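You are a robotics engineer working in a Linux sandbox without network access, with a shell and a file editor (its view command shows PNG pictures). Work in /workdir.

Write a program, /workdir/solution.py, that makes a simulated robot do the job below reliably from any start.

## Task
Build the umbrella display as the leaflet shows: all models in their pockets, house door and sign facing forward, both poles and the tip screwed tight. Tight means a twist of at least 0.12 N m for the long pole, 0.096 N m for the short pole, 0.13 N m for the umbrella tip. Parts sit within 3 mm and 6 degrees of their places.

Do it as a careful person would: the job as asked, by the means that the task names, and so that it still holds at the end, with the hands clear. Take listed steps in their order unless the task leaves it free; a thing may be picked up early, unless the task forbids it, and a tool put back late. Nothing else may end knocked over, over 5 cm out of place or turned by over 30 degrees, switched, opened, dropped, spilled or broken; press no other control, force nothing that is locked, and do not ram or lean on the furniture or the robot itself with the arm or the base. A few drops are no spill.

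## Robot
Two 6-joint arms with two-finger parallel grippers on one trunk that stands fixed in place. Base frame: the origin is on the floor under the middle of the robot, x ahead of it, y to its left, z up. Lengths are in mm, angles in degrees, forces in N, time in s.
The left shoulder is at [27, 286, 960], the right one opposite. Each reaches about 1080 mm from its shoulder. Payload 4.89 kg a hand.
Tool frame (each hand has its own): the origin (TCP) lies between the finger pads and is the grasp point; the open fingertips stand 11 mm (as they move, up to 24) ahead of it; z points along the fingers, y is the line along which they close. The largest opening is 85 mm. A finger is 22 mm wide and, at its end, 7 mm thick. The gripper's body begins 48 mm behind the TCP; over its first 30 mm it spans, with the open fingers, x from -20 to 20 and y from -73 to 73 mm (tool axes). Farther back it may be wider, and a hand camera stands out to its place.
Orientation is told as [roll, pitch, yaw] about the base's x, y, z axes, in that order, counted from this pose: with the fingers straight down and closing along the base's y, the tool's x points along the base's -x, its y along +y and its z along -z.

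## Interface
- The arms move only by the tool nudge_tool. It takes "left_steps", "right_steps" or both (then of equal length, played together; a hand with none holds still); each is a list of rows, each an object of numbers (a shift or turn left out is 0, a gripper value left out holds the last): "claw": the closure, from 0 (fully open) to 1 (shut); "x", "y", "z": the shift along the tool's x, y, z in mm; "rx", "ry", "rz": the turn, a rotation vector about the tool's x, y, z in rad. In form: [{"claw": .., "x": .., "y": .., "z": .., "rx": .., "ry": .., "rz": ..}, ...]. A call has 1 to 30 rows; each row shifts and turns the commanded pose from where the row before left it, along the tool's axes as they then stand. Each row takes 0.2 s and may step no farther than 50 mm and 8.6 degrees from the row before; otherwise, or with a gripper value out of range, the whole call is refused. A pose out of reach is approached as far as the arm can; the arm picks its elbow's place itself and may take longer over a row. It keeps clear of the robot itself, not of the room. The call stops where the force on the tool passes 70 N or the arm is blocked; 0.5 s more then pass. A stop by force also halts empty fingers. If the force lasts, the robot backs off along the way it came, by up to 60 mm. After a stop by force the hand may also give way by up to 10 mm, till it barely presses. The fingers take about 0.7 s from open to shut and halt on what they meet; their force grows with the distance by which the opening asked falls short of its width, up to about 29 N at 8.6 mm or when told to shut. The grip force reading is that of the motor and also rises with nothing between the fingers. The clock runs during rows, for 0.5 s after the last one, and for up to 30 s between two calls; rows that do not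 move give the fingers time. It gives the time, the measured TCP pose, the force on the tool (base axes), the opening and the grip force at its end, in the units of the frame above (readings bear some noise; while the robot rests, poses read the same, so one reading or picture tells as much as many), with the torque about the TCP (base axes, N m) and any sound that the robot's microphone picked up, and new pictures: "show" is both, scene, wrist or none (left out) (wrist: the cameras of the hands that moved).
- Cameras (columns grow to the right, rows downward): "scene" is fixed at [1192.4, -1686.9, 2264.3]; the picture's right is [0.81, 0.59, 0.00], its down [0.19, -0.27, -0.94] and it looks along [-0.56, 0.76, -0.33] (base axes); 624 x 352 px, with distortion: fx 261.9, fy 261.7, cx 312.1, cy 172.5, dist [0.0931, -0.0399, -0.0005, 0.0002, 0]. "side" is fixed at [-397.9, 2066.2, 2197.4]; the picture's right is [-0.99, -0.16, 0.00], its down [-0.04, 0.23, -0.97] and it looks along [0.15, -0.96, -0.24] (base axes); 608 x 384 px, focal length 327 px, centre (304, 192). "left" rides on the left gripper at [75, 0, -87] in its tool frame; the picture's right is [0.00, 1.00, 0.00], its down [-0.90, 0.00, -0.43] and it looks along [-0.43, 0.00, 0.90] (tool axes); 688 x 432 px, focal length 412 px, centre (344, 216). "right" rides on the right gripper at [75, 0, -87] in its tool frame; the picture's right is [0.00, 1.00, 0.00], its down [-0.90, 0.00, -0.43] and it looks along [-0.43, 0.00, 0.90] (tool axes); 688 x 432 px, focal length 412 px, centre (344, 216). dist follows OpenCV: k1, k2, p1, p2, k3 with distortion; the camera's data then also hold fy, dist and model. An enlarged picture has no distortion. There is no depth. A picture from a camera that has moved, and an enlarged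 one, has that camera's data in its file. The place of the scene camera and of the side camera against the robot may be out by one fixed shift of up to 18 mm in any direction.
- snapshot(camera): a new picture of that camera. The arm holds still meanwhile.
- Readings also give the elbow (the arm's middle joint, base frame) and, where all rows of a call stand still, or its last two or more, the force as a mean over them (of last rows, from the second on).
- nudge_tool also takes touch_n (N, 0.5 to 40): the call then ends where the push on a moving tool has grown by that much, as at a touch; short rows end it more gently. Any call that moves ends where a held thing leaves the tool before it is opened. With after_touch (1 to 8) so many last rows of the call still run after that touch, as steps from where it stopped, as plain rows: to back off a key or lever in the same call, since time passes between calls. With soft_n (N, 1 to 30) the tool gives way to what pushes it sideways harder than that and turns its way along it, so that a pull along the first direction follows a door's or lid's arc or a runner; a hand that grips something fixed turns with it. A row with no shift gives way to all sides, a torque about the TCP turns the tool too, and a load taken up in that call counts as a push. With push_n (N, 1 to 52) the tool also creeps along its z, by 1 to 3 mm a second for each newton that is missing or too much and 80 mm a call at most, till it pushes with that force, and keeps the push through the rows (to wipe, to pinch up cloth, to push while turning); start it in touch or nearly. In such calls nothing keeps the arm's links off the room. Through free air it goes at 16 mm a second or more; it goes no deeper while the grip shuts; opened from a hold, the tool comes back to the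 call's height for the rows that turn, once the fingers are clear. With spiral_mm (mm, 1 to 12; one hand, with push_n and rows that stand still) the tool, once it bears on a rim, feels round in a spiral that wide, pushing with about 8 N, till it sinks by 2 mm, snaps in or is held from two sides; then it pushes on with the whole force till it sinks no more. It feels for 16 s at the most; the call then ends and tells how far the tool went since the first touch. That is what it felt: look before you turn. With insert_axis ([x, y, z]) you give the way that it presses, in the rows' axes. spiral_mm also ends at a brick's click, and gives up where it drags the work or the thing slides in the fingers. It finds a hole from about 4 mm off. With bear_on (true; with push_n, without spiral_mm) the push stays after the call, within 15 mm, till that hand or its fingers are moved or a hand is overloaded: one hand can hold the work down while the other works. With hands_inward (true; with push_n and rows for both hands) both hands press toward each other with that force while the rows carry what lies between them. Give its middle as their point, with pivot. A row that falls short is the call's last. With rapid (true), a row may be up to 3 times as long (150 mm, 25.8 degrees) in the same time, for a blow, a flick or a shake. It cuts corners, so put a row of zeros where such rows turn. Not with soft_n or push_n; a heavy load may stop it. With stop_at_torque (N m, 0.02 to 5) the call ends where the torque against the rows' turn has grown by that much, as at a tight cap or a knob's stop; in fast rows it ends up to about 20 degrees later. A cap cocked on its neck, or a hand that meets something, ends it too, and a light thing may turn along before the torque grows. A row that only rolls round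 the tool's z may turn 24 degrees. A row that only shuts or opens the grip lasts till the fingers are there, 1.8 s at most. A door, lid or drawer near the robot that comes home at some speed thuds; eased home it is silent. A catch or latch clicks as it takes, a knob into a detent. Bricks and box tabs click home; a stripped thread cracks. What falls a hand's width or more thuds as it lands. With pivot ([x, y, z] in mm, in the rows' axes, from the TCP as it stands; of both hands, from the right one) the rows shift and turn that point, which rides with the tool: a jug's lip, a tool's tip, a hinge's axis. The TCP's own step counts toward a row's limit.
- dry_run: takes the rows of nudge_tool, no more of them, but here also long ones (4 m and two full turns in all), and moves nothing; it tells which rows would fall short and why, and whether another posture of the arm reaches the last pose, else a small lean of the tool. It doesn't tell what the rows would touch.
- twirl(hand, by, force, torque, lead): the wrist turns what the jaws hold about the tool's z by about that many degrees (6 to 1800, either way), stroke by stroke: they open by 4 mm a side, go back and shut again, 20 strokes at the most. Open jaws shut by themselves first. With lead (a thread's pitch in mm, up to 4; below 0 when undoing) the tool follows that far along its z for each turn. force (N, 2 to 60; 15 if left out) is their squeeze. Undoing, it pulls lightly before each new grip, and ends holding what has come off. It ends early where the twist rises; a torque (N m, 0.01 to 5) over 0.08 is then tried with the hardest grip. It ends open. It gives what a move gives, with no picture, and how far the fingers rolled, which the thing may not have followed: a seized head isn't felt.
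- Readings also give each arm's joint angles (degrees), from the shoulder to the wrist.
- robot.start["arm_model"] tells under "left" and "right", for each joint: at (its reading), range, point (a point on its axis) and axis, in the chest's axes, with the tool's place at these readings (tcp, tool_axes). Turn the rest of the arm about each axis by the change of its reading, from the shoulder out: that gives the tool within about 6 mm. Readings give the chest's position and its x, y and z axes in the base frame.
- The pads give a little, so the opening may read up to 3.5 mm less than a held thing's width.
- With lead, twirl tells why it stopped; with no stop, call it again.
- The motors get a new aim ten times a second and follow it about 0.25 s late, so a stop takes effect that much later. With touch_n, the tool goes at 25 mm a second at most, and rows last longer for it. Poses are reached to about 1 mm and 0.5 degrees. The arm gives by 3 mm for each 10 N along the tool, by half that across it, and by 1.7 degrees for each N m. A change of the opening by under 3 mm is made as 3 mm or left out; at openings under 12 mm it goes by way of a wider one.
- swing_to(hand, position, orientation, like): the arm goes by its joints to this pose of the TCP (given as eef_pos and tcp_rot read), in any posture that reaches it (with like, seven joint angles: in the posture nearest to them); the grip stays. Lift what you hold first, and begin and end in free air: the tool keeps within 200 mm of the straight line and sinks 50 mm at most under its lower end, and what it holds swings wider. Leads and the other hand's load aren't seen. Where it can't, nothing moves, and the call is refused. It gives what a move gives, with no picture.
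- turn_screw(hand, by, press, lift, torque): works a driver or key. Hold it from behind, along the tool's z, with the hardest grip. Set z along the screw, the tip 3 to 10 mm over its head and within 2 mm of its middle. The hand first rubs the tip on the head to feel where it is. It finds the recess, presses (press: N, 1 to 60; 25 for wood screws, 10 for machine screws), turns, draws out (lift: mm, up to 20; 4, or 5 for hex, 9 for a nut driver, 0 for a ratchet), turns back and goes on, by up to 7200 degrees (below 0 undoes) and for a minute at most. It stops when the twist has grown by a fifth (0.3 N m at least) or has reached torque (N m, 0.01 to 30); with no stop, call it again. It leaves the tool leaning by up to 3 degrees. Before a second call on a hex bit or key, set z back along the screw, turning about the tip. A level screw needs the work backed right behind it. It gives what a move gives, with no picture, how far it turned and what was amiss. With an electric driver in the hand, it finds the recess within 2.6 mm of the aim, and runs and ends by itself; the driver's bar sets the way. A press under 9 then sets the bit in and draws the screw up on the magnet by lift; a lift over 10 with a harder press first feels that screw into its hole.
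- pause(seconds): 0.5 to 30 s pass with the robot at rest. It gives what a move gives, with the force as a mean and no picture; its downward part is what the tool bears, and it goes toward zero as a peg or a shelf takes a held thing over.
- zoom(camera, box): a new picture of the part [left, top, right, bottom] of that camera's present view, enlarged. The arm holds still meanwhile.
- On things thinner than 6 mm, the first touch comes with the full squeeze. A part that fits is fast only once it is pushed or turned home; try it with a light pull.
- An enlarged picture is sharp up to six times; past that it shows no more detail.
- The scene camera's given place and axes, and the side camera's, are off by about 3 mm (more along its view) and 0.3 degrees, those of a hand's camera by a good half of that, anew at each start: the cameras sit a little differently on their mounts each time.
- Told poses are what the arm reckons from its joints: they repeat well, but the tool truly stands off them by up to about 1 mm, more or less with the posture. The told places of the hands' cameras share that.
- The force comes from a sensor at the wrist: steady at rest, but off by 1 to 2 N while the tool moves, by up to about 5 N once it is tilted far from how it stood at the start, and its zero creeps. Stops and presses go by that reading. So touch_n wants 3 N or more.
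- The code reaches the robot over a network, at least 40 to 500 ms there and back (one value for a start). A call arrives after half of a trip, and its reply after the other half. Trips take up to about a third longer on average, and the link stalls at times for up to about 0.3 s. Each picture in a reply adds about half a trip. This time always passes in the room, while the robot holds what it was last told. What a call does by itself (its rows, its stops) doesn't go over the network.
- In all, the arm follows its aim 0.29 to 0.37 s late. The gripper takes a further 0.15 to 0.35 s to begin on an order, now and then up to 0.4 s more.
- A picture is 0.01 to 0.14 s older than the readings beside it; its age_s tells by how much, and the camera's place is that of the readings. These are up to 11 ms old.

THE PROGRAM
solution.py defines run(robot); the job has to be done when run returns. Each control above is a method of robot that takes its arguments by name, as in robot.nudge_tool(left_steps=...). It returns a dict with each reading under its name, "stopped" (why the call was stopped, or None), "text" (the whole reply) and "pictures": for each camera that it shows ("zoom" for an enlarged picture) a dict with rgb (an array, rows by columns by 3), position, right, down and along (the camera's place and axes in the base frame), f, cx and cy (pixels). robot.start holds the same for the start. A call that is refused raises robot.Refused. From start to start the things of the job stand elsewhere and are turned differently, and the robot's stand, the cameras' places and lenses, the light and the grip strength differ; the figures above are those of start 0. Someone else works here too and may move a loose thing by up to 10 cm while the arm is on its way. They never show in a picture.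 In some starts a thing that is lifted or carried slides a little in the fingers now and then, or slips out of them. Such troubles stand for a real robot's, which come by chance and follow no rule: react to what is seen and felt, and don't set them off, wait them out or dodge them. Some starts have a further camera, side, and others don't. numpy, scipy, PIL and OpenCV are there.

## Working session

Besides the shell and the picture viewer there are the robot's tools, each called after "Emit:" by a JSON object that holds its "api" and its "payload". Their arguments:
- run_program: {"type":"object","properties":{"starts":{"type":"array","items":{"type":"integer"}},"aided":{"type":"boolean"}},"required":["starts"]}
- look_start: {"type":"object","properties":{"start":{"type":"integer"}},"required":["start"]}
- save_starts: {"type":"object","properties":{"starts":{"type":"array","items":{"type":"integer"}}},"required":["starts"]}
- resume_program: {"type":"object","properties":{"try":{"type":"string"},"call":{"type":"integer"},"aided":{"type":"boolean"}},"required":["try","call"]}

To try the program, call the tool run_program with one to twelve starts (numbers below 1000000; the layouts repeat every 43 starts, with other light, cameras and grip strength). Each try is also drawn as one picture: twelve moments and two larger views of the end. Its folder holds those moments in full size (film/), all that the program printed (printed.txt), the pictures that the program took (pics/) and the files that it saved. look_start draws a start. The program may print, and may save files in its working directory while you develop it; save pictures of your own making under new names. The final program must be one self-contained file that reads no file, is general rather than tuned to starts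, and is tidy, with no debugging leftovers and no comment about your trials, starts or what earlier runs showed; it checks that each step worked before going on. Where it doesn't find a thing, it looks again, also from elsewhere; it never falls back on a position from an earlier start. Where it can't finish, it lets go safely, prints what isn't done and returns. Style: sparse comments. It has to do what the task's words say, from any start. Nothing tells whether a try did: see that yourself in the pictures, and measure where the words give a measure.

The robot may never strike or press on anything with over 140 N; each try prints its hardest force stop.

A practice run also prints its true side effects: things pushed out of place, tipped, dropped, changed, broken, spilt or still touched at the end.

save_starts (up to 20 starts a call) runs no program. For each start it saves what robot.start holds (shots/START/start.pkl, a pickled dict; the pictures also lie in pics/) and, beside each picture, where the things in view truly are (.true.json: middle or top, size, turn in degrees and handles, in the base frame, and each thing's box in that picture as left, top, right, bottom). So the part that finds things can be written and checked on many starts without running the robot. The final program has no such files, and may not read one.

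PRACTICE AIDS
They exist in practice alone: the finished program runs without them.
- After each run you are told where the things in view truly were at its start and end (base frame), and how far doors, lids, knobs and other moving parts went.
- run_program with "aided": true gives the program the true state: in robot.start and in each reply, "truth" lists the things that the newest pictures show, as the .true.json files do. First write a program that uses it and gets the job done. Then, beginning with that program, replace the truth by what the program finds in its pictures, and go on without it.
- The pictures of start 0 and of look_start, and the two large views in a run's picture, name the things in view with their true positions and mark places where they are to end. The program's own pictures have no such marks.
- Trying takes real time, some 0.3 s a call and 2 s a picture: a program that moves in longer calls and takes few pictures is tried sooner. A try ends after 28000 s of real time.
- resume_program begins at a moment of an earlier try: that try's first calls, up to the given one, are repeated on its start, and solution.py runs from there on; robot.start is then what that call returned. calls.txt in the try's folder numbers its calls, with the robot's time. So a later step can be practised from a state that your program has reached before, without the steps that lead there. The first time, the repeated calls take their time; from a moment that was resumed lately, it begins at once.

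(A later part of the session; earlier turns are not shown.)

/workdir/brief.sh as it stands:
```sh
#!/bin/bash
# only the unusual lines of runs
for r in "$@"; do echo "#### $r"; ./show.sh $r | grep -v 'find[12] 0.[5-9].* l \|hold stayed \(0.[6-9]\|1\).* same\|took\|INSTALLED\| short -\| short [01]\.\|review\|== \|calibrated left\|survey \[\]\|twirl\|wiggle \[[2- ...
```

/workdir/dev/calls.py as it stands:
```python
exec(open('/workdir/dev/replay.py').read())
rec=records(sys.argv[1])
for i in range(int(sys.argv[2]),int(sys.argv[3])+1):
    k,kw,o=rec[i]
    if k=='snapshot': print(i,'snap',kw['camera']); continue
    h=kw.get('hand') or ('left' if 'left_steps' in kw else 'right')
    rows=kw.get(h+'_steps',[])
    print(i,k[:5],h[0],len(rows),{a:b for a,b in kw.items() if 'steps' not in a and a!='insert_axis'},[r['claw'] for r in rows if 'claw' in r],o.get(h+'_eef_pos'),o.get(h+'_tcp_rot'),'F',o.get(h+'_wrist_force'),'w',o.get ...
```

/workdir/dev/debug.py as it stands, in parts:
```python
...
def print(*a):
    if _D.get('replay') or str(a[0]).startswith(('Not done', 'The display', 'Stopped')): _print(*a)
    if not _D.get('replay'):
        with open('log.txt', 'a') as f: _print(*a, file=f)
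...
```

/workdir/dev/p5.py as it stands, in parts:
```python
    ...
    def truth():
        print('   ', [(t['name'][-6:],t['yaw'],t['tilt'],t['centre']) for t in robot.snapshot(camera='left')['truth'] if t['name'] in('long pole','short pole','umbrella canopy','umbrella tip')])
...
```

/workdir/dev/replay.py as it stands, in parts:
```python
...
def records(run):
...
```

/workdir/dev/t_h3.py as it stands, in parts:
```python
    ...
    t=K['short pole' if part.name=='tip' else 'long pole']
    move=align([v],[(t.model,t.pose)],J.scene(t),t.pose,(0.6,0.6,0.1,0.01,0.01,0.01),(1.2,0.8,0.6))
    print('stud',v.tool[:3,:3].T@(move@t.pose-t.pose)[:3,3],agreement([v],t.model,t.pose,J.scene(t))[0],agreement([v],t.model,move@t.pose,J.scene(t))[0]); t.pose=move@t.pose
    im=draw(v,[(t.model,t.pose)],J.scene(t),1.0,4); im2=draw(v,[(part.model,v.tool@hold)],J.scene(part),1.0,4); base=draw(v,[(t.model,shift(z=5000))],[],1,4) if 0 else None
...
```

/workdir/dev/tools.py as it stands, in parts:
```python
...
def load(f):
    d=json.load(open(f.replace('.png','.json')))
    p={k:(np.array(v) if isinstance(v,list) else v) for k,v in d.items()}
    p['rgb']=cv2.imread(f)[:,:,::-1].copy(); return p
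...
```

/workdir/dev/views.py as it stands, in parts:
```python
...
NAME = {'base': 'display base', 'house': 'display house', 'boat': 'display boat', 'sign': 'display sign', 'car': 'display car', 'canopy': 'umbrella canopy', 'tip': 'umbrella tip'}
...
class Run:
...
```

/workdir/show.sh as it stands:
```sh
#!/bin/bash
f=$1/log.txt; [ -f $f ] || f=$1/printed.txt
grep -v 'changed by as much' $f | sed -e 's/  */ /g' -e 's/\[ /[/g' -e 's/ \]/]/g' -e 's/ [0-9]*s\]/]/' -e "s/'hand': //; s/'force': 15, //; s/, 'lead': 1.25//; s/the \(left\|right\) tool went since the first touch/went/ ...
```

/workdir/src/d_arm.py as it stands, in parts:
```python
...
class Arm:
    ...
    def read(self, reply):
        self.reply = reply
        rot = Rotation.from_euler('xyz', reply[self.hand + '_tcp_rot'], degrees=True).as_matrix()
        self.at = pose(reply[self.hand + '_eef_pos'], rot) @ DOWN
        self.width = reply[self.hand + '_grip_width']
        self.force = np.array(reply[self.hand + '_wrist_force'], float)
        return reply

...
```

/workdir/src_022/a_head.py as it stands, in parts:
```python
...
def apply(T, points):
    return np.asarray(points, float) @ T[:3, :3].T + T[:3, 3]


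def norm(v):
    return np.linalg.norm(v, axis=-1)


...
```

```bash
cd /workdir && ./brief.sh runs/023_start17 runs/023_start19 runs/023_start2? | grep -v 'find[12] 0.[6-9].* r \|calibrated right' | cut -c1-130
```

```text
#### runs/023_start17
 short 10.3 [-0.3 -0.2 1.3]
 short 10.1 [-0.3 0. 1.6]
[189] {'spiral_mm': 2} [('went', [-1.6, -0.5, -0.8])] [738.5, 205.0, 786.6]
[361] hold stayed 0.21 [0.4, 0.2, 7.5, 0.9] q 0.89 est-true [0.2 0.9 -1.9] tilt 1/0 off [-0.4 -1. 1.6]
[373] plan tip left cost 7.7 grip None 17.6 open 32.6 lean 15/75 goal [739.75 205.13 912.8]
 short 3.9 [0.5 -0.3 1.5]
 wiggle [0.3 -0.2]
#### runs/023_start19
[87] find1 0.49 l [605.7 -37.6 760.] off [2. 4.5 0.1 0.3] err [-0.3 -1.6 6.5] yaw 0 tilt 0/0
 short 3.3 [-0.4 -1. 1.1]
canopy: the canopy has moved
[377] plan tip right cost 9.2 grip None 17.6 open 32.6 lean 30/60 goal [631.23 10.64 912.54]
[397] hold stayed 0.38 [-0.0, -0.4, -0.0, 1.9] q 0.41 est-true [0.8 0.2 0.3] tilt 0/1 off [-0.8 -0.7 14.6]
 short 3.8 [-0.3 -0.2 1.3]
 wiggle [-0.3 -0.1]
 short 3.8 [-0.3 0. 1.]
 wiggle [-0.2 0.]
 short 4.4 [0.3 -0.3 1.9]
 wiggle [0.5 -0.]
 short 4.2 [-0.5 0.2 1.8]
 wiggle [0.1 0.3]
 short 4.0 [-0.3 -0.7 1.8]
 wiggle [0.5 0.]
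 short 4.3 [0.1 -0.7 0.6]
 wiggle [-0. 0.4]
 short 4.3 [0.1 -0.6 1.]
 wiggle [0.1 0.5]
[463] hold stayed 0.57 same 0.2 q 0.50 est-true [0.2 0.9 -0.3] tilt 0/1 off [-4.3 1. 15.5]
 short 3.1 [0.5 -0.8 0.6]
 wiggle [1.8 3.]
#### runs/023_start20
[144] hold stayed 0.57 same 0.1 q 0.58 est-true [-0.1 -1.1 -0.4] tilt 0/0 off [-0.3 0.9 25.2]
[147] hold stayed 0.56 same -0.4 q 0.59 est-true [0.4 -0.9 -0.2] tilt 0/0 off [-0. -0.6 12.1]
[158] find1 0.48 l [743.8 158.9 760.1] off [3.3 5. 0. 0.6] err [-0.2 3.9 7.1] yaw -1 tilt 0/0
[160] plan car left cost 2.3 grip 1 26 open 35 lean 6/0 goal [743.78 155.38 755.03]
 short 4.2 [-0.1 0.1 1.4]
 short 4.2 [-0.3 -0.3 1.6]
 short 4.3 [0. 0. 0.]
 short 3.6 [-0.6 0.1 0.1]
 short 5.7 [-0.2 -1.7 0.8]
 short 3.8 [0.4 -0.9 0.9]
[200] hold stayed 0.51 same -0.5 q 0.63 est-true [1.1 -1.9 -1.5] tilt 0/4 off [-0.4 1.6 12.3]
 short 4.7 [1. 0. 1.8]
 short 4.5 [0.8 0.4 1.5]
 short 10.1 [-0.4 -0.2 1.3]
 short 10.1 [-0.5 -0.2 1.3]
[400] {'spiral_mm': 2} [('went', [1.0, 0.0, -17.9])] [789.8, 155.3, 920.3]
[412] plan tip left cost 2.6 grip None 17.6 open 26.6 lean 0/0 goal [570.02 67.49 748.8]
[432] plan tip left cost 7.6 grip None 17.6 open 32.6 lean 28/60 goal [789.6 156.26 913.39]
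 short 2.9 [0.1 0.1 1.]
 wiggle [0.2 0.4]
#### runs/023_start21
[109] hold stayed 0.49 same 0.1 q 0.87 est-true [0.6 0.5 -0.1] tilt 0/0 off [0.3 -0.1 11.6]
[204] plan long pole right cost 1.7 grip None 16 open 31 lean 0/0 goal [688.4 7.22 774.84]
[382] plan tip left cost 7.5 grip None 17.6 open 32.6 lean 12/75 goal [691.41 5.61 912.92]
 short 3.6 [0.1 0.2 1.5]
 wiggle [-0.1 0.]
#### runs/023_start22
[45] hold stayed 0.04 [0.0, 0.4, 0.2, 1.5] q 0.92 est-true [-1.2 -0.4 -0.6] tilt 0/0 off [0.1 1.4 25.7]
[78] hold stayed 0.19 [0.1, -0.4, -0.4, 2.0] q 0.59 est-true [1.3 -0.7 -1.1] tilt 1/2 off [-0.8 1.8 25.3]
[180] plan foot ring right cost 2.3 grip None 30 open 45 lean 0/0 goal [792.38 105.37 759.79]
 short 10.4 [0.4 0.3 2.8]
 short 10.4 [0.3 0.2 2.6]
[214] plan long pole right cost 2.0 grip None 16 open 31 lean 15/15 goal [789.43 104.14 775.13]
[273] plan short pole right cost 2.1 grip None 16 open 31 lean 15/15 goal [789.88 103.95 844.92]
 short 3.1 [-0.3 -0.2 0.6]
[354] hold stayed 0.27 [-0.3, -0.3, -4.0, 0.6] q 0.97 est-true [-0.7 -2.1 -1.3] tilt 0/0 off [0.6 0. 33.1]
[359] hold stayed 0.35 [0.4, 0.6, -1.4, 0.7] q 0.95 est-true [-0.5 -0.8 -0.5] tilt 0/1 off [0.5 -1.3 0.3]
[372] plan tip left cost 7.1 grip None 17.6 open 32.6 lean 45/45 goal [792.07 103.41 912.81]
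 short 2.6 [0.4 0.1 0.7]
 wiggle [-0.7 0.7]
 short 2.4 [0.5 -0.9 1.4]
 wiggle [0.5 0.2]
#### runs/023_start23
[51] plan house right cost 4.1 grip 1 34 open 49 lean 30/30 goal [753.95 157.96 754.62]
[170] find1 0.45 l [694.3 105.1 755.6] off [0.3 0. 0.1 0.1] err [0.3 0.1 2.7] yaw 0 tilt 0/0
 short 27.5 [-0.1 0.3 1.6]
 short 27.5 [-0.1 0.3 2.]
 short 27.8 [0.1 -0.4 1.8]
 short 27.8 [0.1 -0.4 1.6]
 short 27.5 [0. -0.3 1.3]
 short 27.5 [-0.5 0. 2.1]
 short 27.5 [-0.2 -0.2 1.5]
 short 27.5 [-0.2 0.1 2.]
[381] plan tip left cost 7.1 grip None 17.6 open 32.6 lean 45/45 goal [742.59 105.57 912.45]
[394] hold stayed 0.56 [-0.0, 1.6, 0.1, 1.0] q 0.66 est-true [-0.7 0.1 -0.4] tilt 2/0 off [-0.5 -0.5 32.4]
 short 4.3 [0.3 -0.1 0.9]
 wiggle [0.3 -0.]
 short 4.2 [0.4 -0.3 1.2]
 wiggle [0.3 0.1]
#### runs/023_start24
[344] plan tip left cost 3.5 grip None 17.6 open 32.6 lean 0/0 goal [568.02 76.49 748.8]
tip: the fingers did not shut on the tip as they should
tip: no hand can take the tip
[365] plan tip left cost 21.5 grip 2 30 open 35 lean 45/45 goal [581. 54.02 748.8]
[385] plan tip left cost 7.1 grip None 17.6 open 32.6 lean 41/45 goal [792.43 106.95 913.84]
 short 2.5 [-0.4 0.2 -0.3]
#### runs/023_start25
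house: the house has moved
[91] stopped: stopped in row 8 (left hand): the held thing left the tool; the commanded pose is now the measured one [740.7, -35.9
boat: stopped in row 8 (left hand): the held thing left the tool; the commanded pose is now the measured one
[141] hold stayed 0.05 [-0.0, 0.1, -0.0, 4.9] q 0.84 est-true [0. -0.1 -0.7] tilt 0/0 off [1.6 1.7 21.1]
[176] hold stayed 0.59 same -0.1 q 0.61 est-true [-0.5 -1. -0.4] tilt 0/0 off [-0.4 0.1 12.6]
[239] plan long pole right cost 1.7 grip None 16 open 31 lean 0/0 goal [787.9 102.68 775.17]
[294] find1 1.00 l [860.6 -111.5 750.] off [228. -90.5 0.1 0.] err [0.6 -0.4 0.5] yaw 0 tilt 0/0
[364] stopped: stopped in row 8 (left hand): the held thing left the tool; the commanded pose is now the measured one [836.7, 355.
[364] sound thud
canopy: stopped in row 8 (left hand): the held thing left the tool; the commanded pose is now the measured one
[405] plan tip left cost 7.8 grip None 17.6 open 32.6 lean 15/75 goal [793.39 105.8 912.33]
#### runs/023_start26
[143] plan car right cost 2.0 grip 1 26 open 41 lean 0/0 goal [694.12 7.01 753.97]
[172] find1 0.48 l [600.3 -213.5 741.] off [259.9 -20.1 0.1 0.] err [0.3 0.5 1.] yaw 0 tilt 0/0
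[210] plan long pole right cost 1.7 grip None 16 open 31 lean 0/0 goal [740.68 5.07 775.76]
[338] hold stayed 0.12 [-0.1, 0.9, 7.7, 1.3] q 0.87 est-true [-1.2 0.5 -1.4] tilt 1/1 off [-0.5 -0.4 0.7]
[350] plan tip right cost 5.5 grip None 17.6 open 32.6 lean 4/0 goal [557.02 131.51 748.8]
tip: the fingers did not shut on the tip as they should
[371] plan tip right cost 11.0 grip None 17.6 open 26.6 lean 30/60 goal [740.96 5.57 913.35]
tip: the fingers did not shut on the tip as they should
[390] plan tip right cost 11.7 grip None 8 open 23 lean 5/0 goal [557.02 131.51 748.8]
[415] plan tip left cost 7.2 grip None 17.6 open 32.6 lean 42/45 goal [740.96 5.57 913.35]
tip: the tip has moved
[424] plan tip left cost 7.2 grip None 17.6 open 32.6 lean 27/60 goal [740.96 5.57 913.35]
[435] hold stayed 0.59 [0.1, 1.4, -0.1, 0.8] q 0.71 est-true [-0. 0.4 -0.9] tilt 1/1 off [-1.4 0.6 31.8]
#### runs/023_start27
house: the house has moved
[61] hold stayed 0.08 [-0.0, -0.1, 0.3, 4.5] q 0.97 est-true [0.1 0.2 -0.8] tilt 0/0 off [0.2 2.7 24.1]
[178] stopped: stopped in row 11 (left hand): the held thing left the tool; the commanded pose is now the measured one [723.0, 96.
foot ring: stopped in row 11 (left hand): the held thing left the tool; the commanded pose is now the measured one
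[197] stopped: stopped in row 8 (left hand): the held thing left the tool; the commanded pose is now the measured one [740.4, 55.7
foot ring: stopped in row 8 (left hand): the held thing left the tool; the commanded pose is now the measured one
[203] plan foot ring left cost 8.6 grip None 30 open 45 lean 30/32 goal [517.97 -8.83 747.09]
[216] hold stayed 0.15 [0.2, -6.0, -0.5, 2.3] q 0.47 est-true [-1.9 0.3 -4.4] tilt 22/32 off [57. -229. 14.7]
[328] hold stayed 0.08 [-0.3, 0.1, 0.1, 1.6] q 0.63 est-true [0.3 1. -1.4] tilt 1/1 off [-0.6 0.1 29.1]
 short 3.9 [0.6 0.3 0.4]
[399] hold stayed 0.58 same 0.3 q 0.89 est-true [-0.5 1.2 -1.3] tilt 0/0 off [0.8 -1.3 0.9]
[410] plan tip right cost 7.4 grip None 17.6 open 26.6 lean 3/15 goal [507.02 52.51 748.8]
[434] plan tip left cost 7.5 grip None 17.6 open 32.6 lean 11/75 goal [740.94 55.68 912.99]
 short 3.5 [0.2 -0.3 1.5]
 wiggle [0.1 0.1]
#### runs/023_start28
[119] hold stayed 0.55 same -0.1 q 0.60 est-true [0.2 0. -0.7] tilt 0/0 off [0. 0.5 12.1]
[155] find1 0.49 l [694.4 204.2 754.4] off [0.4 -1.5 0.2 0.2] err [0.4 -0.8 1.4] yaw 0 tilt 0/0
foot ring: the foot ring has moved
[345] hold stayed 0.56 same 0.4 q 0.95 est-true [0.8 0.5 -1.3] tilt 0/0 off [1.3 -0.8 0.9]
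[356] plan tip left cost 7.6 grip None 17.6 open 32.6 lean 45/45 goal [740.24 205.31 913.05]
```

```bash
cd /workdir && for s in 24 26 19; do ./show.sh runs/023_start$s | sed -n '/== tip/,/INSTALLED tip/p' | grep -v 'short\|wiggle\|twirl' | cut -c1-150; done; python - <<'EOF'
import pickle
with open('/workdir/runs/023_start9/replies.pkl','rb') as f:
    while True:
        try: k,kw,o=pickle.load(f)
        except EOFError: break
        if k=='twirl' and 'asked' in o['text']: print(o['text'][:420].replace('\n',' | '))
EOF
```

```text
[339] == tip
[341] find1 0.87 l [695. -109.7 748.6] off [237.6 -159.6 90. 0.] err [-0.9 0.2 -0.4] yaw 0 tilt 90/90
[344] find2 0.84 l [695.2 -110.1 749.5] off [238. -158.7 89.8 0.] err [-0.7 -0.3 0.5] yaw 0 tilt 90/90
[344] plan tip left cost 3.5 grip None 17.6 open 32.6 lean 0/0 goal [568.02 76.49 748.8]
tip: the fingers did not shut on the tip as they should
[357] find1 0.81 l [696.1 -110.8 749.1] off [238.2 -159.1 89.9 0.] err [0.1 0.1 0.1] yaw 0 tilt 90/87
[360] find2 0.78 l [696. -111. 748.9] off [238.5 -159.3 86.3 0.] err [0. -0.2 0.9] yaw 0 tilt 86/87
tip: no hand can take the tip
[363] find1 0.74 l [695.5 -110.9 748.9] off [238.6 -159.3 86.3 0.] err [-0.2 -0.1 0.9] yaw 0 tilt 86/87
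[365] find2 0.71 l [695.8 -111. 748.9] off [238.6 -159.3 87. 0.] err [-0.1 -0.2 0.6] yaw 0 tilt 87/87
[365] plan tip left cost 21.5 grip 2 30 open 35 lean 45/45 goal [581. 54.02 748.8]
[374] took tip width 30.0
[376] hold stayed 0.72 same 0.7 q 0.89 est-true [0.3 0.1 -0.8] tilt 90/91 off [53.2 -212.7 -134.4]
[383] find1 0.83 l [580.7 53. 749.] off [218.3 -160.1 90. 0.] err [-1.4 -0.1 0.1] yaw 0 tilt 90/86
[385] find2 0.81 l [581. 53.4 748.9] off [217.9 -160.2 86.4 0.] err [-0.9 0.4 0.9] yaw 0 tilt 86/86
[385] plan tip left cost 7.1 grip None 17.6 open 32.6 lean 41/45 goal [792.43 106.95 913.84]
[397] took tip width 18.1
[399] hold stayed 0.74 same 0.1 q 0.42 est-true [1.8 0.1 -0.2] tilt 0/1 off [-3.5 3. 30.7]
[402] hold stayed 0.76 same 0.2 q 0.47 est-true [0.9 -0.6 -0.8] tilt 0/1 off [0.2 -0.1 16.7]
[413] find1 0.66 l [789.4 106.2 913.4] off [0.5 5.3 0.2 0.] err [-0.6 0.2 0.4] yaw 0 tilt 0/0
[415] find2 0.68 l [789.6 106.3 913.2] off [1.2 5. 0.3 0.] err [-0.4 0.2 0.2] yaw 0 tilt 0/0
[428] find1 0.61 l [789.3 106.2 908.5] off [0.8 0.5 0.1 0.] err [-0.7 0.2 0.5] yaw 0 tilt 0/0
[430] find2 0.63 l [789.4 106.4 908.2] off [0.5 0.4 1.3 0.] err [-0.4 0.1 0.2] yaw 0 tilt 1/0
[430] INSTALLED tip cpu 175
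[346] == tip
[348] find1 0.78 l [739. -239.1 748.4] off [244.7 -159.9 90. 0.] err [2. -0.9 -0.5] yaw 0 tilt 90/86
[350] find2 0.85 l [738.1 -238.4 749.1] off [244. -159.2 86.5 0.] err [1. -0.3 1.] yaw 0 tilt 86/86
[350] plan tip right cost 5.5 grip None 17.6 open 32.6 lean 4/0 goal [557.02 131.51 748.8]
tip: the fingers did not shut on the tip as they should
[367] find1 0.87 r [733.4 -240.7 748.5] off [246.4 -159.9 89.9 0.] err [-0.1 2. -0.5] yaw 0 tilt 90/87
[371] find2 0.65 l [734.4 -242.2 750.2] off [247.9 -158.1 90.1 0.] err [1. 0.5 1.2] yaw 0 tilt 90/87
[371] plan tip right cost 11.0 grip None 17.6 open 26.6 lean 30/60 goal [740.96 5.57 913.35]
tip: the fingers did not shut on the tip as they should
[388] find1 0.84 r [740.7 -244.8 748.5] off [250.3 -159.8 90. 0.] err [0.8 1.5 -0.4] yaw 0 tilt 90/86
[390] find2 0.86 r [740.5 -244.5 747.5] off [250.1 -160.8 85.3 0.] err [0.6 1.8 -0.2] yaw 0 tilt 85/86
[390] plan tip right cost 11.7 grip None 8 open 23 lean 5/0 goal [557.02 131.51 748.8]
[403] took tip width 7.5
[405] hold stayed 0.76 same 2.5 q 0.53 est-true [-0.2 1.8 0.6] tilt 90/94 off [-129.1 -184.8 -132.2]
[413] find1 0.86 l [557.2 130.7 748.6] off [222.2 -160. 89.8 0.] err [1.4 -0.2 -0.3] yaw 0 tilt 90/86
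[415] find2 0.89 l [556.5 130.6 749.2] off [222.7 -159.3 86.5 0.] err [0.7 -0.5 1.1] yaw 0 tilt 87/86
[415] plan tip left cost 7.2 grip None 17.6 open 32.6 lean 42/45 goal [740.96 5.57 913.35]
tip: the tip has moved
[422] find1 0.93 l [589.1 175.5 748.6] off [227.8 -159.9 89.8 0.] err [1.7 1. -0.3] yaw 0 tilt 90/86
[424] find2 0.92 l [588.1 174.9 749.6] off [228. -158.9 86.5 0.] err [0.8 0.3 1.5] yaw 0 tilt 87/86
[424] plan tip left cost 7.2 grip None 17.6 open 32.6 lean 27/60 goal [740.96 5.57 913.35]
[433] took tip width 17.9
[435] hold stayed 0.59 [0.1, 1.4, -0.1, 0.8] q 0.71 est-true [-0. 0.4 -0.9] tilt 1/1 off [-1.4 0.6 31.8]
[438] hold stayed 0.85 same 0.4 q 0.68 est-true [0.1 0.8 -0.9] tilt 0/1 off [0.6 2.6 15.5]
[450] find1 0.68 l [740.6 5.4 913.9] off [0.6 5.4 0.2 0.] err [0.6 0.4 0.9] yaw 0 tilt 0/0
[452] find2 0.69 l [740.8 5.5 913.5] off [0.8 5.1 0.4 0.] err [0.8 0.4 0.5] yaw 0 tilt 0/0
[470] find1 0.67 l [740.8 5.5 908.9] off [0.7 0.7 0.3 0.] err [0.8 0.4 0.9] yaw 0 tilt 0/0
[472] find2 0.66 l [740.7 5.7 909.1] off [0.4 1. 1. 0.] err [0.8 0.4 1.1] yaw 0 tilt 1/0
[472] INSTALLED tip cpu 180
[353] == tip
[355] find1 0.85 l [322.8 29.2 748.4] off [310.7 -159.8 90. 0.] err [0.2 -0.3 -0.6] yaw 0 tilt 90/90
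[357] find2 0.84 l [322.4 29.6 749.2] off [311. -158.9 89.9 0.] err [-0. 0.2 0.3] yaw 0 tilt 90/90
[371] calibrated right [-0.42 -2.98 -0.93 0.06 -0.15 -0.] [617.42 24.62 739.5 0.11 -0.12 -134.96]
[375] find1 0.84 l [322.5 29.6 748.2] off [309.7 -158.7 89.9 0.] err [0.1 0.3 -0.8] yaw 0 tilt 90/90
[377] find2 0.84 l [322.7 29.7 748.7] off [309.4 -158.2 90.1 0.] err [0.1 0.3 -0.3] yaw 0 tilt 90/90
[377] plan tip right cost 9.2 grip None 17.6 open 32.6 lean 30/60 goal [631.23 10.64 912.54]
[391] took tip width 17.7
[394] hold stayed 0.61 same -1.3 q 0.22 est-true [-1.8 -0.6 -0.1] tilt 0/1 off [-2. 2.7 32.1]
[397] hold stayed 0.38 [-0.0, -0.4, -0.0, 1.9] q 0.41 est-true [0.8 0.2 0.3] tilt 0/1 off [-0.8 -0.7 14.6]
[406] hold stayed 0.85 same -0.3 q 0.57 est-true [-0.1 -0.1 0.3] tilt 0/1 off [-1.8 0.6 16.3]
[417] hold stayed 0.83 same 0.4 q 0.55 est-true [0.2 -0.3 0.6] tilt 0/1 off [1.9 -1. 16.1]
[427] hold stayed 0.75 same 0.3 q 0.51 est-true [0.1 0.5 0.6] tilt 0/1 off [-1. -1. 16.2]
[437] hold stayed 0.68 same -0.8 q 0.58 est-true [0.6 -0.6 0.6] tilt 0/1 off [0.5 2. 15.6]
[446] hold stayed 0.75 same 0.6 q 0.47 est-true [0.4 0. 0.8] tilt 0/1 off [-3.4 0.3 15.9]
[455] hold stayed 0.72 same 0.0 q 0.62 est-true [0.5 0.6 0.1] tilt 0/1 off [3.3 -0.9 16.]
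[463] hold stayed 0.57 same 0.2 q 0.50 est-true [0.2 0.9 -0.3] tilt 0/1 off [-4.3 1. 15.5]
[475] find1 0.61 l [632.6 11.8 912.9] off [0.7 5.1 0.3 0.] err [-0.4 0.8 -0.1] yaw 0 tilt 0/0
[477] find2 0.63 l [633. 11.8 912.4] off [1. 4. 0.7 0.] err [-0.2 0.9 -0.6] yaw 0 tilt 1/0
[493] find1 0.59 l [632.6 11.5 908.2] off [0.4 0.5 0.2 0.] err [-0.5 0.6 0.1] yaw 0 tilt 0/0
[495] find2 0.60 l [632.7 11.5 907.9] off [0.3 0.1 0.5 0.] err [-0.3 0.6 -0.1] yaw 0 tilt 0/0
[495] INSTALLED tip cpu 151
clock: 603.7 | left_eef_pos: [690.5, 155.3, 844.6] | left_tcp_rot: [-0.1, 0.6, 14.5] | left_wrist_force: [-0.3, 0.4, 0.3] | left_mean force: [-0.45, 0.46, 0.24] | left_wrist_torque: [-0.06, -0.03, 0.02] | left_grip_width: 24.4 | left_grip_force: 0.0 | left_joint angles: [11.3, 35.5, 0.0, 88.4, 123.4, 89.6, 25.9] | left_elbow: [300.1, 364.9, 1306.1] | right_eef_pos: [400.4, -620.0, 1100.2] | right_tcp_rot: [0.1, 0.2, -25.1] | right_wrist_for
clock: 809.1 | left_eef_pos: [690.4, 155.7, 897.6] | left_tcp_rot: [-0.5, -0.2, -21.7] | left_wrist_force: [-0.3, 0.5, 0.0] | left_mean force: [-0.31, 0.42, -0.01] | left_wrist_torque: [-0.09, -0.03, 0.03] | left_grip_width: 24.4 | left_grip_force: 0.0 | left_joint angles: [11.2, 31.5, 0.0, 86.2, 117.9, 89.5, -10.4] | left_elbow: [277.0, 369.8, 1322.0] | right_eef_pos: [400.4, -620.0, 1100.3] | right_tcp_rot: [0.1, 0.2, -25.1] | right_wrist
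clock: 1203.7 | left_eef_pos: [690.9, 155.6, 937.6] | left_tcp_rot: [0.4, 0.6, 6.5] | left_wrist_force: [0.6, -0.4, 0.0] | left_mean force: [0.5, -0.43, -0.13] | left_wrist_torque: [0.07, 0.07, 0.01] | left_grip_width: 26.1 | left_grip_force: 0.1 | left_joint angles: [11.5, 29.8, 0.0, 82.4, 111.6, 90.2, 18.0] | left_elbow: [265.0, 371.0, 1328.8] | right_eef_pos: [398.2, -619.1, 1097.0] | right_tcp_rot: [0.3, 0.1, -25.2] | right_wrist_force:
```

```bash
cd /workdir && cat > dev/t_peck.py <<'EOF'
# true offset of the held part from the true stud/pocket at each guarded descent
exec(open('dev/views.py').read())
run,name,a,b=sys.argv[1],sys.argv[2],int(sys.argv[3]),int(sys.argv[4])
rec=records(run); truth={}; last=None
for i,(k,kw,o) in enumerate(rec):
    for t in o.get('truth',[]): truth[t['name']]=t
    if not a<=i<=b: continue
    if k=='snapshot':
        h=kw['camera']; j=i
        while h+'_eef_pos' not in rec[j][2]: j-=1
        last=(np.array(rec[j][2][h+'_eef_pos']),np.array(truth[name]['centre']),[t['name'] for t in o['truth'] if 'pole' in t['name'] or 'canopy' in t['name'] or 'base' in t['name']])
    if k=='nudge_tool' and last:
        h='left' if 'left_steps' in kw else 'right'
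        p=last[1]+np.array(o[h+'_eef_pos'])-last[0]
        if 'touch_n' in kw and kw['touch_n']!=5: print(i,'part at',p.round(1),'F',o[h+'_wrist_force'],[ (n[-6:],truth[n]['centre']) for n in sys.argv[5:]])
EOF
python dev/t_peck.py runs/023_start19 'umbrella tip' 392 472 'umbrella canopy'; ./show.sh runs/023_start23 | sed -n '/== canopy/,/INSTALLED canopy/p' | grep -v short | cut -c1-150;  python dev/t_peck.py runs/023_start23 'umbrella canopy' 315 375 'short pole' | cut -c1-120
```

```text
400 part at [628.5   9.2 932.4] F [-0.2, 2.8, -0.3] [('canopy', [632.0, 11.0, 880.0])]
411 part at [629.7   9.9 931.7] F [-0.8, 2.8, -0.1] [('canopy', [632.0, 11.0, 880.0])]
421 part at [625.8   9.1 932.3] F [-0.2, 2.2, 0.0] [('canopy', [632.0, 11.0, 880.0])]
431 part at [627.3  10.7 932. ] F [-0.9, 2.5, 0.4] [('canopy', [632.0, 11.0, 880.0])]
440 part at [628.3   8.7 932.4] F [-0.9, 2.0, 0.5] [('canopy', [632.0, 11.0, 880.0])]
449 part at [630.1  10.2 932.4] F [0.0, 2.2, -0.7] [('canopy', [632.0, 11.0, 880.0])]
457 part at [625.8   6.9 932.2] F [-0.2, 2.2, -0.6] [('canopy', [632.0, 11.0, 880.0])]
467 part at [632.9  10.4 930.5] F [-0.6, 1.9, -1.0] [('canopy', [632.0, 11.0, 880.0])]
[314] == canopy
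[316] find1 0.96 l [697.4 355.2 740.2] off [254.4 -111. 0.1 55.] err [0.4 -0.7 1.2] yaw 0 tilt 0/0
[318] find2 0.88 l [697. 355.4 740.7] off [254.5 -110.4 0.6 55.2] err [0. -0.9 1.7] yaw 0 tilt 1/0
[318] plan canopy left cost 0.4 grip None 26 open 41 lean 0/0 goal [740.94 104.75 851.18]
[327] took canopy width 26.0
[329] hold stayed 0.95 same -0.2 q 0.46 est-true [0.1 -0.6 -1.1] tilt 0/0 off [9.5 -148.4 47.9]
[333] hold stayed 0.92 same -0.1 q 0.65 est-true [-0. 0. -0.9] tilt 0/0 off [0.3 0.2 33.6]
[343] hold stayed 0.92 same -0.2 q 0.58 est-true [0.5 -0.7 -1.6] tilt 0/0 off [1.8 0.4 34.3]
[351] hold stayed 0.89 same 0.2 q 0.62 est-true [0.9 -0.2 -1.5] tilt 0/1 off [-1.9 -0.2 34.2]
[358] hold stayed 0.90 same 0.1 q 0.70 est-true [0.5 -0.1 -1.7] tilt 1/1 off [-0.2 0.7 34.4]
[365] hold stayed 0.88 same -0.3 q 0.53 est-true [-0.1 -1.1 -1.7] tilt 1/0 off [0.4 -1.8 34.4]
[370] hold stayed 0.89 same 0.1 q 0.68 est-true [0.5 -0.5 -0.7] tilt 0/1 off [-0.2 -1.4 0.4]
[375] find1 0.94 l [740.3 104.9 851.2] off [0.4 0.2 0.4 3.2] err [0.3 0.1 0.2] yaw 0 tilt 0/0
[377] find2 0.91 l [740.5 105.1 851.5] off [0.8 0.5 0.4 3.5] err [0.5 0.2 0.6] yaw 1 tilt 0/0
[377] INSTALLED canopy cpu 144
323 part at [697.2 357.2 738.6] F [-0.4, 0.3, -0.3] [('t pole', [740.0, 105.0, 879.0])]
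339 part at [741.1 105.2 906.9] F [-0.4, 0.1, 0.2] [('t pole', [740.0, 105.0, 879.0])]
340 part at [741.2 105.2 906.9] F [-0.4, 0.1, 0.6] [('t pole', [740.0, 105.0, 879.0])]
347 part at [742.1 103.2 906.5] F [-0.2, 0.0, 0.4] [('t pole', [740.0, 105.0, 879.0])]
348 part at [742.  103.1 906.5] F [-0.2, 0.0, 0.2] [('t pole', [740.0, 105.0, 879.0])]
354 part at [741.1 106.  906.3] F [-0.3, 0.1, 0.3] [('t pole', [740.0, 105.0, 879.0])]
355 part at [741.1 106.  906.3] F [-0.8, 0.4, 1.1] [('t pole', [740.0, 105.0, 879.0])]
361 part at [742.  104.9 906.1] F [-0.6, 0.0, 0.4] [('t pole', [740.0, 105.0, 879.0])]
362 part at [742.1 104.9 906.1] F [-0.6, 0.3, 0.9] [('t pole', [740.0, 105.0, 879.0])]
369 part at [740.9 105.6 879. ] F [-0.4, 0.0, 0.1] [('t pole', [740.0, 105.0, 879.0])]
```

```bash
cd /workdir && sed -i 's/(0.6,0.6,0.1,0.01,0.01,0.01)/(0.5,0.5,0.1,0.01,0.01,0.01)/; s/v.tool\[:3,:3\].T@(move@t.pose-t.pose)\[:3,3\]/t.pose[:3,3],(move@t.pose-t.pose)[:3,3]/' dev/t_h3.py && python dev/t_h3.py 023_start19:397 023_start19:406 023_start19:417 023_start19:427 023_start19:446 023_start19:463; python dev/calls.py runs/023_start19 391 402 | cut -c1-200
```

```text
023_start19:397 q 0.41 0.42 [-0.    0.05 -0.  ] stud [628.76   9.28 839.64] [ 0.05 -0.12 -0.01] 0.0 0.0
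023_start19:406 q 0.57 0.48 [0.   0.54 0.  ] stud [628.66   9.34 839.64] [ 0.03 -0.08 -0.02] 0.0 0.0
023_start19:417 q 0.56 0.54 [0.01 0.69 0.  ] stud [628.52   9.63 839.36] [ 0.09 -0.23 -0.02] 0.0 0.0
023_start19:427 q 0.51 0.51 [0.01 0.01 0.  ] stud [628.21   9.38 839.45] [-0.23  0.47 -0.03] 0.0 0.0
023_start19:446 q 0.48 0.48 [0.   0.02 0.  ] stud [628.7    9.22 839.32] [ 0.03 -0.08 -0.02] 0.0 0.0
023_start19:463 q 0.50 0.49 [0.01 0.01 0.01] stud [628.44   9.41 839.48] [-0.   -0.05 -0.02] 0.0 0.0
391 nudge r 4 {} [] [306.4, 40.8, 799.8] [0.1, 30.1, 139.2] F [-0.3, 1.8, -1.7] w 17.7  
392 nudge r 30 {} [] [612.3, -0.3, 969.9] [1.1, -60.3, 24.2] F [0.1, 2.8, -1.2] w 17.7  
393 nudge r 2 {} [] [612.3, -0.2, 958.6] [1.0, -60.2, 24.3] F [-0.6, 2.3, -1.1] w 17.7  
394 snap right
395 nudge r 2 {} [] [609.1, 1.0, 954.9] [1.6, -59.7, 23.8] F [-0.7, 1.9, -1.4] w 17.7  
396 nudge r 6 {'touch_n': 5} [] [609.6, 0.2, 943.0] [1.5, -59.8, 23.9] F [-0.2, 2.3, -1.4] w 17.7  
397 snap right
398 nudge r 2 {} [] [609.7, -1.2, 940.9] [1.5, -59.8, 23.9] F [-0.4, 2.5, -1.7] w 17.7  
399 nudge r 2 {} [] [609.6, -1.2, 939.9] [1.5, -59.8, 23.9] F [0.1, 3.0, -1.6] w 17.7  
400 nudge r 24 {'touch_n': 3} [] [609.1, -0.6, 937.4] [1.5, -59.9, 23.8] F [-0.2, 2.8, -0.3] w 17.7 stopped in row 12 (right hand): the force on the tool changed by as much as was asked; the 
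401 nudge r 5 {} [] [608.4, 1.2, 937.3] [1.5, -59.8, 23.9] F [-1.0, 2.8, -0.2] w 17.7  
402 nudge r 7 {} [] [610.2, -2.4, 937.5] [1.5, -59.8, 23.9] F [-0.9, 2.4, -1.6] w 17.7  
```

View /workdir/pics/m.png

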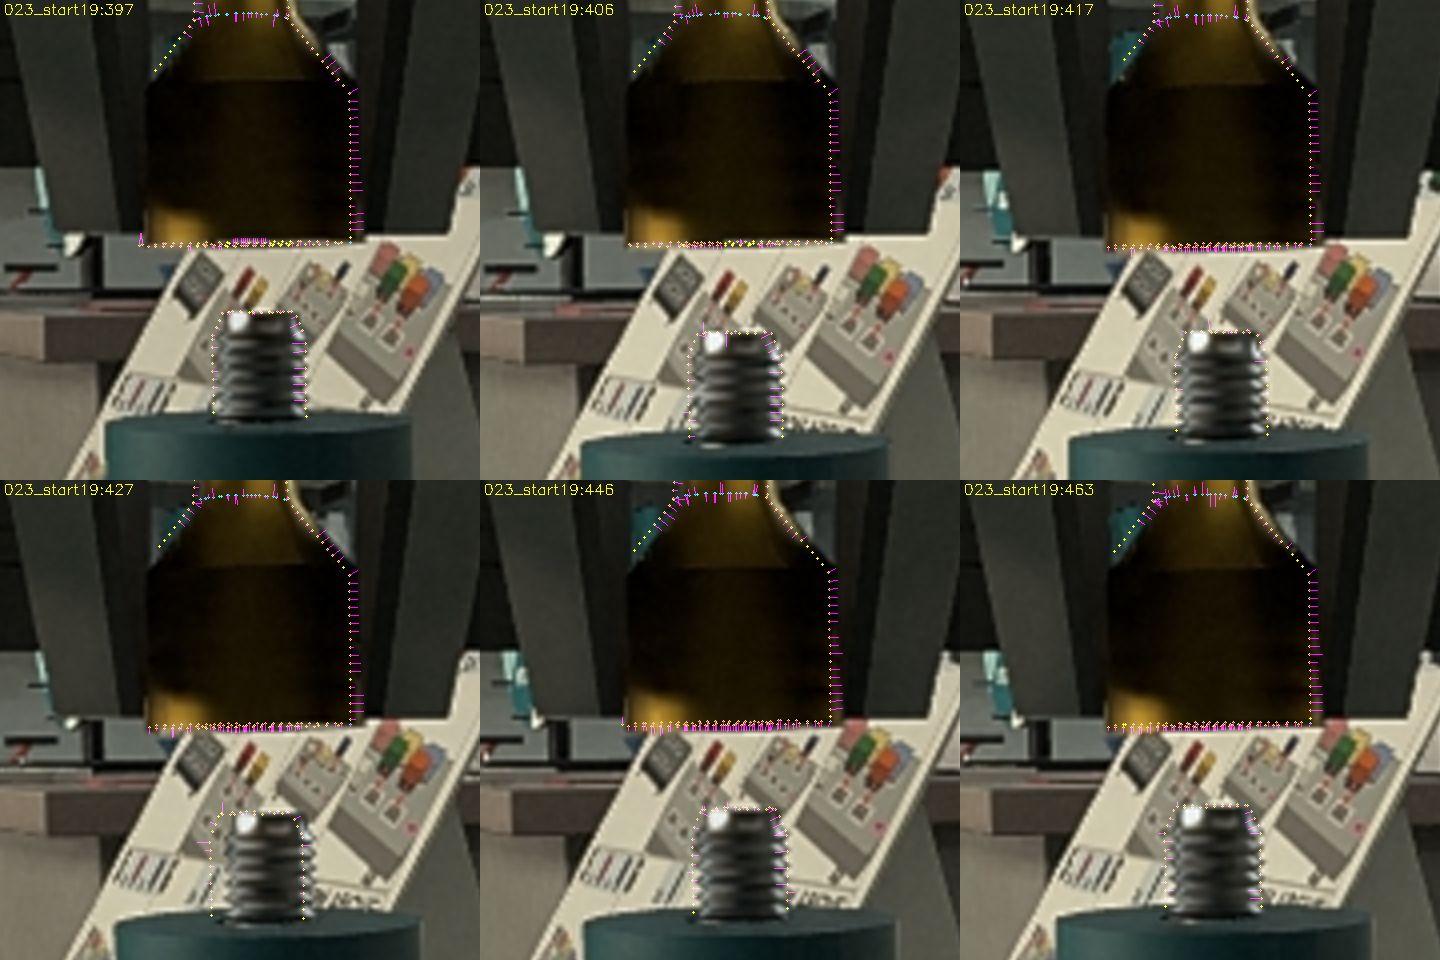

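```bash
cd /workdir && cat > dev/t_axis.py <<'EOF'
exec(open('dev/views.py').read())
for run in sys.argv[1:]:
    R=Run(run); H=pickle.load(open(run+'/holds.pkl','rb')); truth={}; TR=[]
    for k,kw,o in R.rec:
        for t in o.get('truth',[]): truth[t['name']]=t
        TR.append(dict(truth))
    out=[]; seen={}
    for h in H:
        if h[2] not in ('tip','long pole','short pole','canopy'): continue
        K=dict(h[5]); c=h[1]; k,kw,o=R.rec[c]; p=o['pictures'][kw['camera']]
        est=apply(K['base'],(0,20,{'tip':170,'canopy':170,'short pole':105,'long pole':35}[h[2]]))
        tr=TR[c]; mine=np.array(tr[NAME.get(h[2],h[2])]['centre'])
        if norm((mine-est)[:2])>10: continue
        n=seen[h[2]]=seen.get(h[2],0)+1
        if n!=(1 if h[2]=='canopy' else 2): continue
        b=tr['display base']; a=math.radians(b['yaw']); true=np.array(b['centre'][:2])+20*np.array([-math.sin(a),math.cos(a)])
        s=est-np.array(p['position']); u=s[:2]/norm(s[:2]); e=est[:2]-true
        out.append('%s %s el%3.0f: %4.1f %4.1f'%(h[2][:4],kw['camera'][0],math.degrees(math.asin(-s[2]/norm(s))),e@u,e[1]*u[0]-e[0]*u[1]))
    print(run[-7:],' | '.join(out))
EOF
python dev/t_axis.py runs/022_start* runs/023_start*
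```

```text
start10 long r el 66:  0.4 -1.5 | shor r el 64:  1.1 -1.4 | cano l el 60: -1.0  0.0 | tip l el -8: -2.5  0.7
start11 long l el 66: -0.2 -0.1 | shor l el 63: -0.2  0.3 | cano l el 61: -0.2  0.9 | tip l el -9: -1.1  0.5
start12 long l el 35:  1.3  0.5 | shor l el 53: -0.3  0.2 | cano l el 61: -0.5  0.1 | tip l el  6: -2.3 -0.1
start13 long l el 56: -0.2 -0.3 | shor l el 64: -0.2  0.4 | cano l el 60:  0.6 -0.0 | tip l el  6: -1.5 -0.7
start14 long l el 56:  0.1  0.5 | shor l el 64:  0.7  0.3 | cano l el 61:  0.7  1.7 | tip l el 60:  1.6  0.6
start15 long r el 66:  0.7  1.9 | shor r el 64:  1.1  2.1 | cano l el 61:  0.1  2.8 | tip r el 19: -1.7  2.3
start16 long l el 66: -0.2  0.5 | shor l el 64:  0.3  1.2 | cano l el 61: -1.2 -0.8 | tip l el -9: -2.2  1.0
start17 long l el 66: -0.0  0.2 | shor l el 64:  0.1  0.3 | cano l el 60:  0.4  0.8 | tip l el-10: -2.9  0.1
start18 long r el 65: -1.5  0.4 | shor r el 64: -1.7  0.8 | cano l el 62: -0.6  1.0 | tip r el 59: -1.5  0.3
_start5 long l el 46:  1.1 -1.6 | shor l el 53: -0.1  0.1 | cano l el 61: -0.3  1.2 | tip l el  5: -1.2  0.8
_start8 long r el 65: -1.7 -1.5 | shor l el 53: -0.5 -0.3 | cano l el 61:  0.1 -1.3 | tip r el 47: -1.9 -0.5
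_start9 long l el 66: -0.4  0.2 | shor l el 64: -0.3  0.4 | cano l el 60: -0.4  0.9 | tip r el -9: -1.4 -1.6
start17 long l el 66:  0.3  0.3 | shor l el 64: -0.5  0.5 | cano l el 60:  0.3  0.5 | tip l el -8: -2.6  1.0
start19 long l el 67: -0.2  0.5 | shor l el 64: -1.0  1.0 | cano l el 61:  0.4  0.2 | tip r el  5: -4.6  0.4
start20 long l el 56: -0.6  0.5 | shor l el 53: -0.8  1.0 | cano l el 60: -0.9  0.3 | tip l el  6: -1.7  0.1
start21 long r el 65: -0.5  2.8 | shor l el 53: -0.5  0.7 | cano l el 61: -0.2 -0.4 | tip l el -9: -2.2 -0.1
start22 long r el 56:  1.7 -1.1 | shor r el 53:  2.0 -0.9 | cano l el 60:  1.5  0.0 | tip l el 20:  0.5 -1.8
start23 long l el 56:  0.5 -0.2 | shor l el 64:  0.1  0.0 | cano l el 61: -0.2  0.9 | tip l el 18:  1.3  0.0
start24 long l el 66: -0.8  0.5 | shor l el 64: -0.8 -0.2 | cano l el 61: -0.9 -0.1 | tip l el 20: -0.2 -0.3
start25 long r el 66: -1.7  0.8 | shor l el 53: -0.3  0.2 | cano l el 61: -0.0  0.7 | tip l el-10: -2.0  0.9
start26 long r el 67:  1.8 -0.7 | shor l el 53:  0.2  0.9 | cano l el 61:  0.6  1.4 | tip l el  5: -1.6  1.1
start27 long l el 56:  0.4  0.6 | shor l el 53:  0.5  0.9 | cano l el 61:  0.1  1.9 | tip l el-10: -2.1  0.8
start28 long l el 66:  0.1 -0.3 | shor l el 64: -0.2  0.1 | cano l el 60:  0.2 -0.8 | tip l el 20:  0.3 -0.5
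_start9 long l el 66: -0.5  0.0 | shor l el 64: -0.5  0.6 | cano l el 61: -0.6  0.4 | tip r el -9:  0.5  0.4
```

```bash
cd /workdir && python dev/calls.py runs/023_start24 346 356 | cut -c1-170; python dev/calls.py runs/023_start26 353 364 | cut -c1-170;  python dev/calls.py runs/023_start26 375 385 | cut -c1-170; ls runs/023_start24/o3[45]* runs/023_start26/o3[5-8]*
```

```text
346 nudge l 8 {} [] [696.1, -103.2, 806.6] [0.0, 0.0, 82.3] F [0.4, 0.3, -0.1] w 85.3  
347 nudge l 1 {} [0.6164705882352941] [696.1, -103.2, 806.8] [0.0, 0.0, 82.2] F [-0.1, 0.3, 0.4] w 32.3  
348 snap left
349 nudge l 2 {} [] [696.1, -103.2, 806.8] [0.0, 0.0, 82.2] F [0.5, 0.1, 0.0] w 32.3  
350 nudge l 9 {'touch_n': 6} [] [696.1, -103.4, 776.3] [0.0, 0.0, 82.2] F [0.0, 0.1, 0.4] w 32.3  
351 snap left
352 nudge l 1 {} [1.0] [696.8, -103.9, 781.1] [-0.2, 0.0, 82.3] F [-0.3, 0.6, 8.2] w 0.0  
353 nudge l 1 {} [0.6164705882352941] [696.7, -103.8, 780.7] [0.0, 0.0, 82.3] F [-0.3, 0.4, -0.2] w 32.8  
354 nudge l 6 {} [] [696.2, -103.7, 821.4] [0.0, 0.0, 82.3] F [0.0, 0.3, -0.5] w 32.8  
355 nudge l 6 {} [] [693.9, -117.1, 838.5] [0.2, 0.0, 81.3] F [-0.1, -0.1, 0.1] w 32.8  
356 nudge l 1 {} [0.0] [693.8, -117.2, 838.5] [0.2, 0.0, 81.3] F [0.0, 0.1, 0.0] w 85.3  
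353 nudge r 27 {} [] [732.3, -230.0, 808.9] [-0.2, -3.7, 137.8] F [0.3, -0.4, 0.7] w 21.6  
354 nudge r 1 {} [0.6164705882352941] [732.4, -230.0, 808.9] [-0.2, -3.7, 137.8] F [0.2, -0.4, 0.6] w 32.8  
355 snap right
356 nudge r 2 {} [] [731.6, -231.2, 809.0] [-0.2, -3.7, 137.8] F [-0.1, -0.4, 0.6] w 32.4  
357 nudge r 10 {'touch_n': 6} [] [730.8, -230.1, 776.9] [0.2, -3.3, 137.8] F [0.5, -0.9, 0.5] w 32.4  
358 snap right
359 nudge r 2 {} [] [730.8, -230.1, 776.9] [0.2, -3.3, 137.8] F [0.6, -0.8, 0.5] w 32.4  
360 nudge r 2 {} [] [730.6, -231.0, 776.0] [0.2, -3.3, 137.8] F [-0.2, -1.0, 0.2] w 32.4  
361 nudge r 2 {} [] [730.7, -231.0, 777.2] [0.2, -3.3, 137.8] F [-0.1, -1.0, 0.5] w 32.4  
362 nudge r 1 {} [1.0] [731.7, -230.5, 780.5] [0.0, -3.1, 137.8] F [1.4, -0.3, 5.4] w 0.0  
363 nudge r 1 {} [0.6164705882352941] [731.7, -230.5, 780.5] [0.0, -3.1, 137.8] F [0.1, -0.9, 0.4] w 32.8  
364 nudge r 6 {} [] [730.5, -231.4, 821.8] [0.3, -3.4, 137.8] F [0.5, -0.7, 0.5] w 32.8  
375 nudge r 1 {} [0.6870588235294117] [721.5, -226.9, 806.2] [-0.2, 30.0, 133.9] F [-0.9, 0.1, 2.5] w 26.4  
376 snap right
377 nudge r 2 {} [] [719.3, -226.2, 806.3] [-0.2, 30.0, 134.9] F [-1.0, -0.2, 2.1] w 26.4  
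378 nudge r 10 {'touch_n': 6} [] [719.5, -226.2, 773.9] [0.1, 29.7, 135.4] F [-1.2, -0.6, 2.1] w 26.4  
379 snap right
380 nudge r 2 {} [] [719.5, -226.2, 773.9] [0.1, 29.7, 135.3] F [-1.1, -0.6, 2.0] w 26.4  
381 nudge r 2 {} [] [718.7, -226.2, 773.9] [0.1, 29.7, 135.4] F [-0.7, -0.2, 2.4] w 26.4  
382 nudge r 2 {} [] [719.5, -226.0, 773.4] [0.1, 29.7, 135.3] F [-1.1, -0.1, 2.2] w 26.4  
383 nudge r 1 {} [1.0] [719.4, -225.6, 775.5] [0.0, 29.9, 135.3] F [-2.0, 0.4, 6.5] w 0.0  
384 nudge r 1 {} [0.6870588235294117] [719.4, -225.6, 775.7] [0.1, 29.8, 135.4] F [-1.6, 0.0, 2.3] w 26.8  
385 nudge r 6 {} [] [719.5, -226.3, 818.4] [0.1, 29.8, 135.4] F [-1.2, -0.2, 1.0] w 26.8  
runs/023_start24/o341.jpg
runs/023_start24/o344.jpg
runs/023_start24/o348.jpg
runs/023_start24/o351.jpg
runs/023_start24/o357.jpg
runs/023_start26/o350.jpg
runs/023_start26/o355.jpg
runs/023_start26/o358.jpg
runs/023_start26/o367.jpg
runs/023_start26/o371.jpg
runs/023_start26/o376.jpg
runs/023_start26/o379.jpg
runs/023_start26/o388.jpg
```

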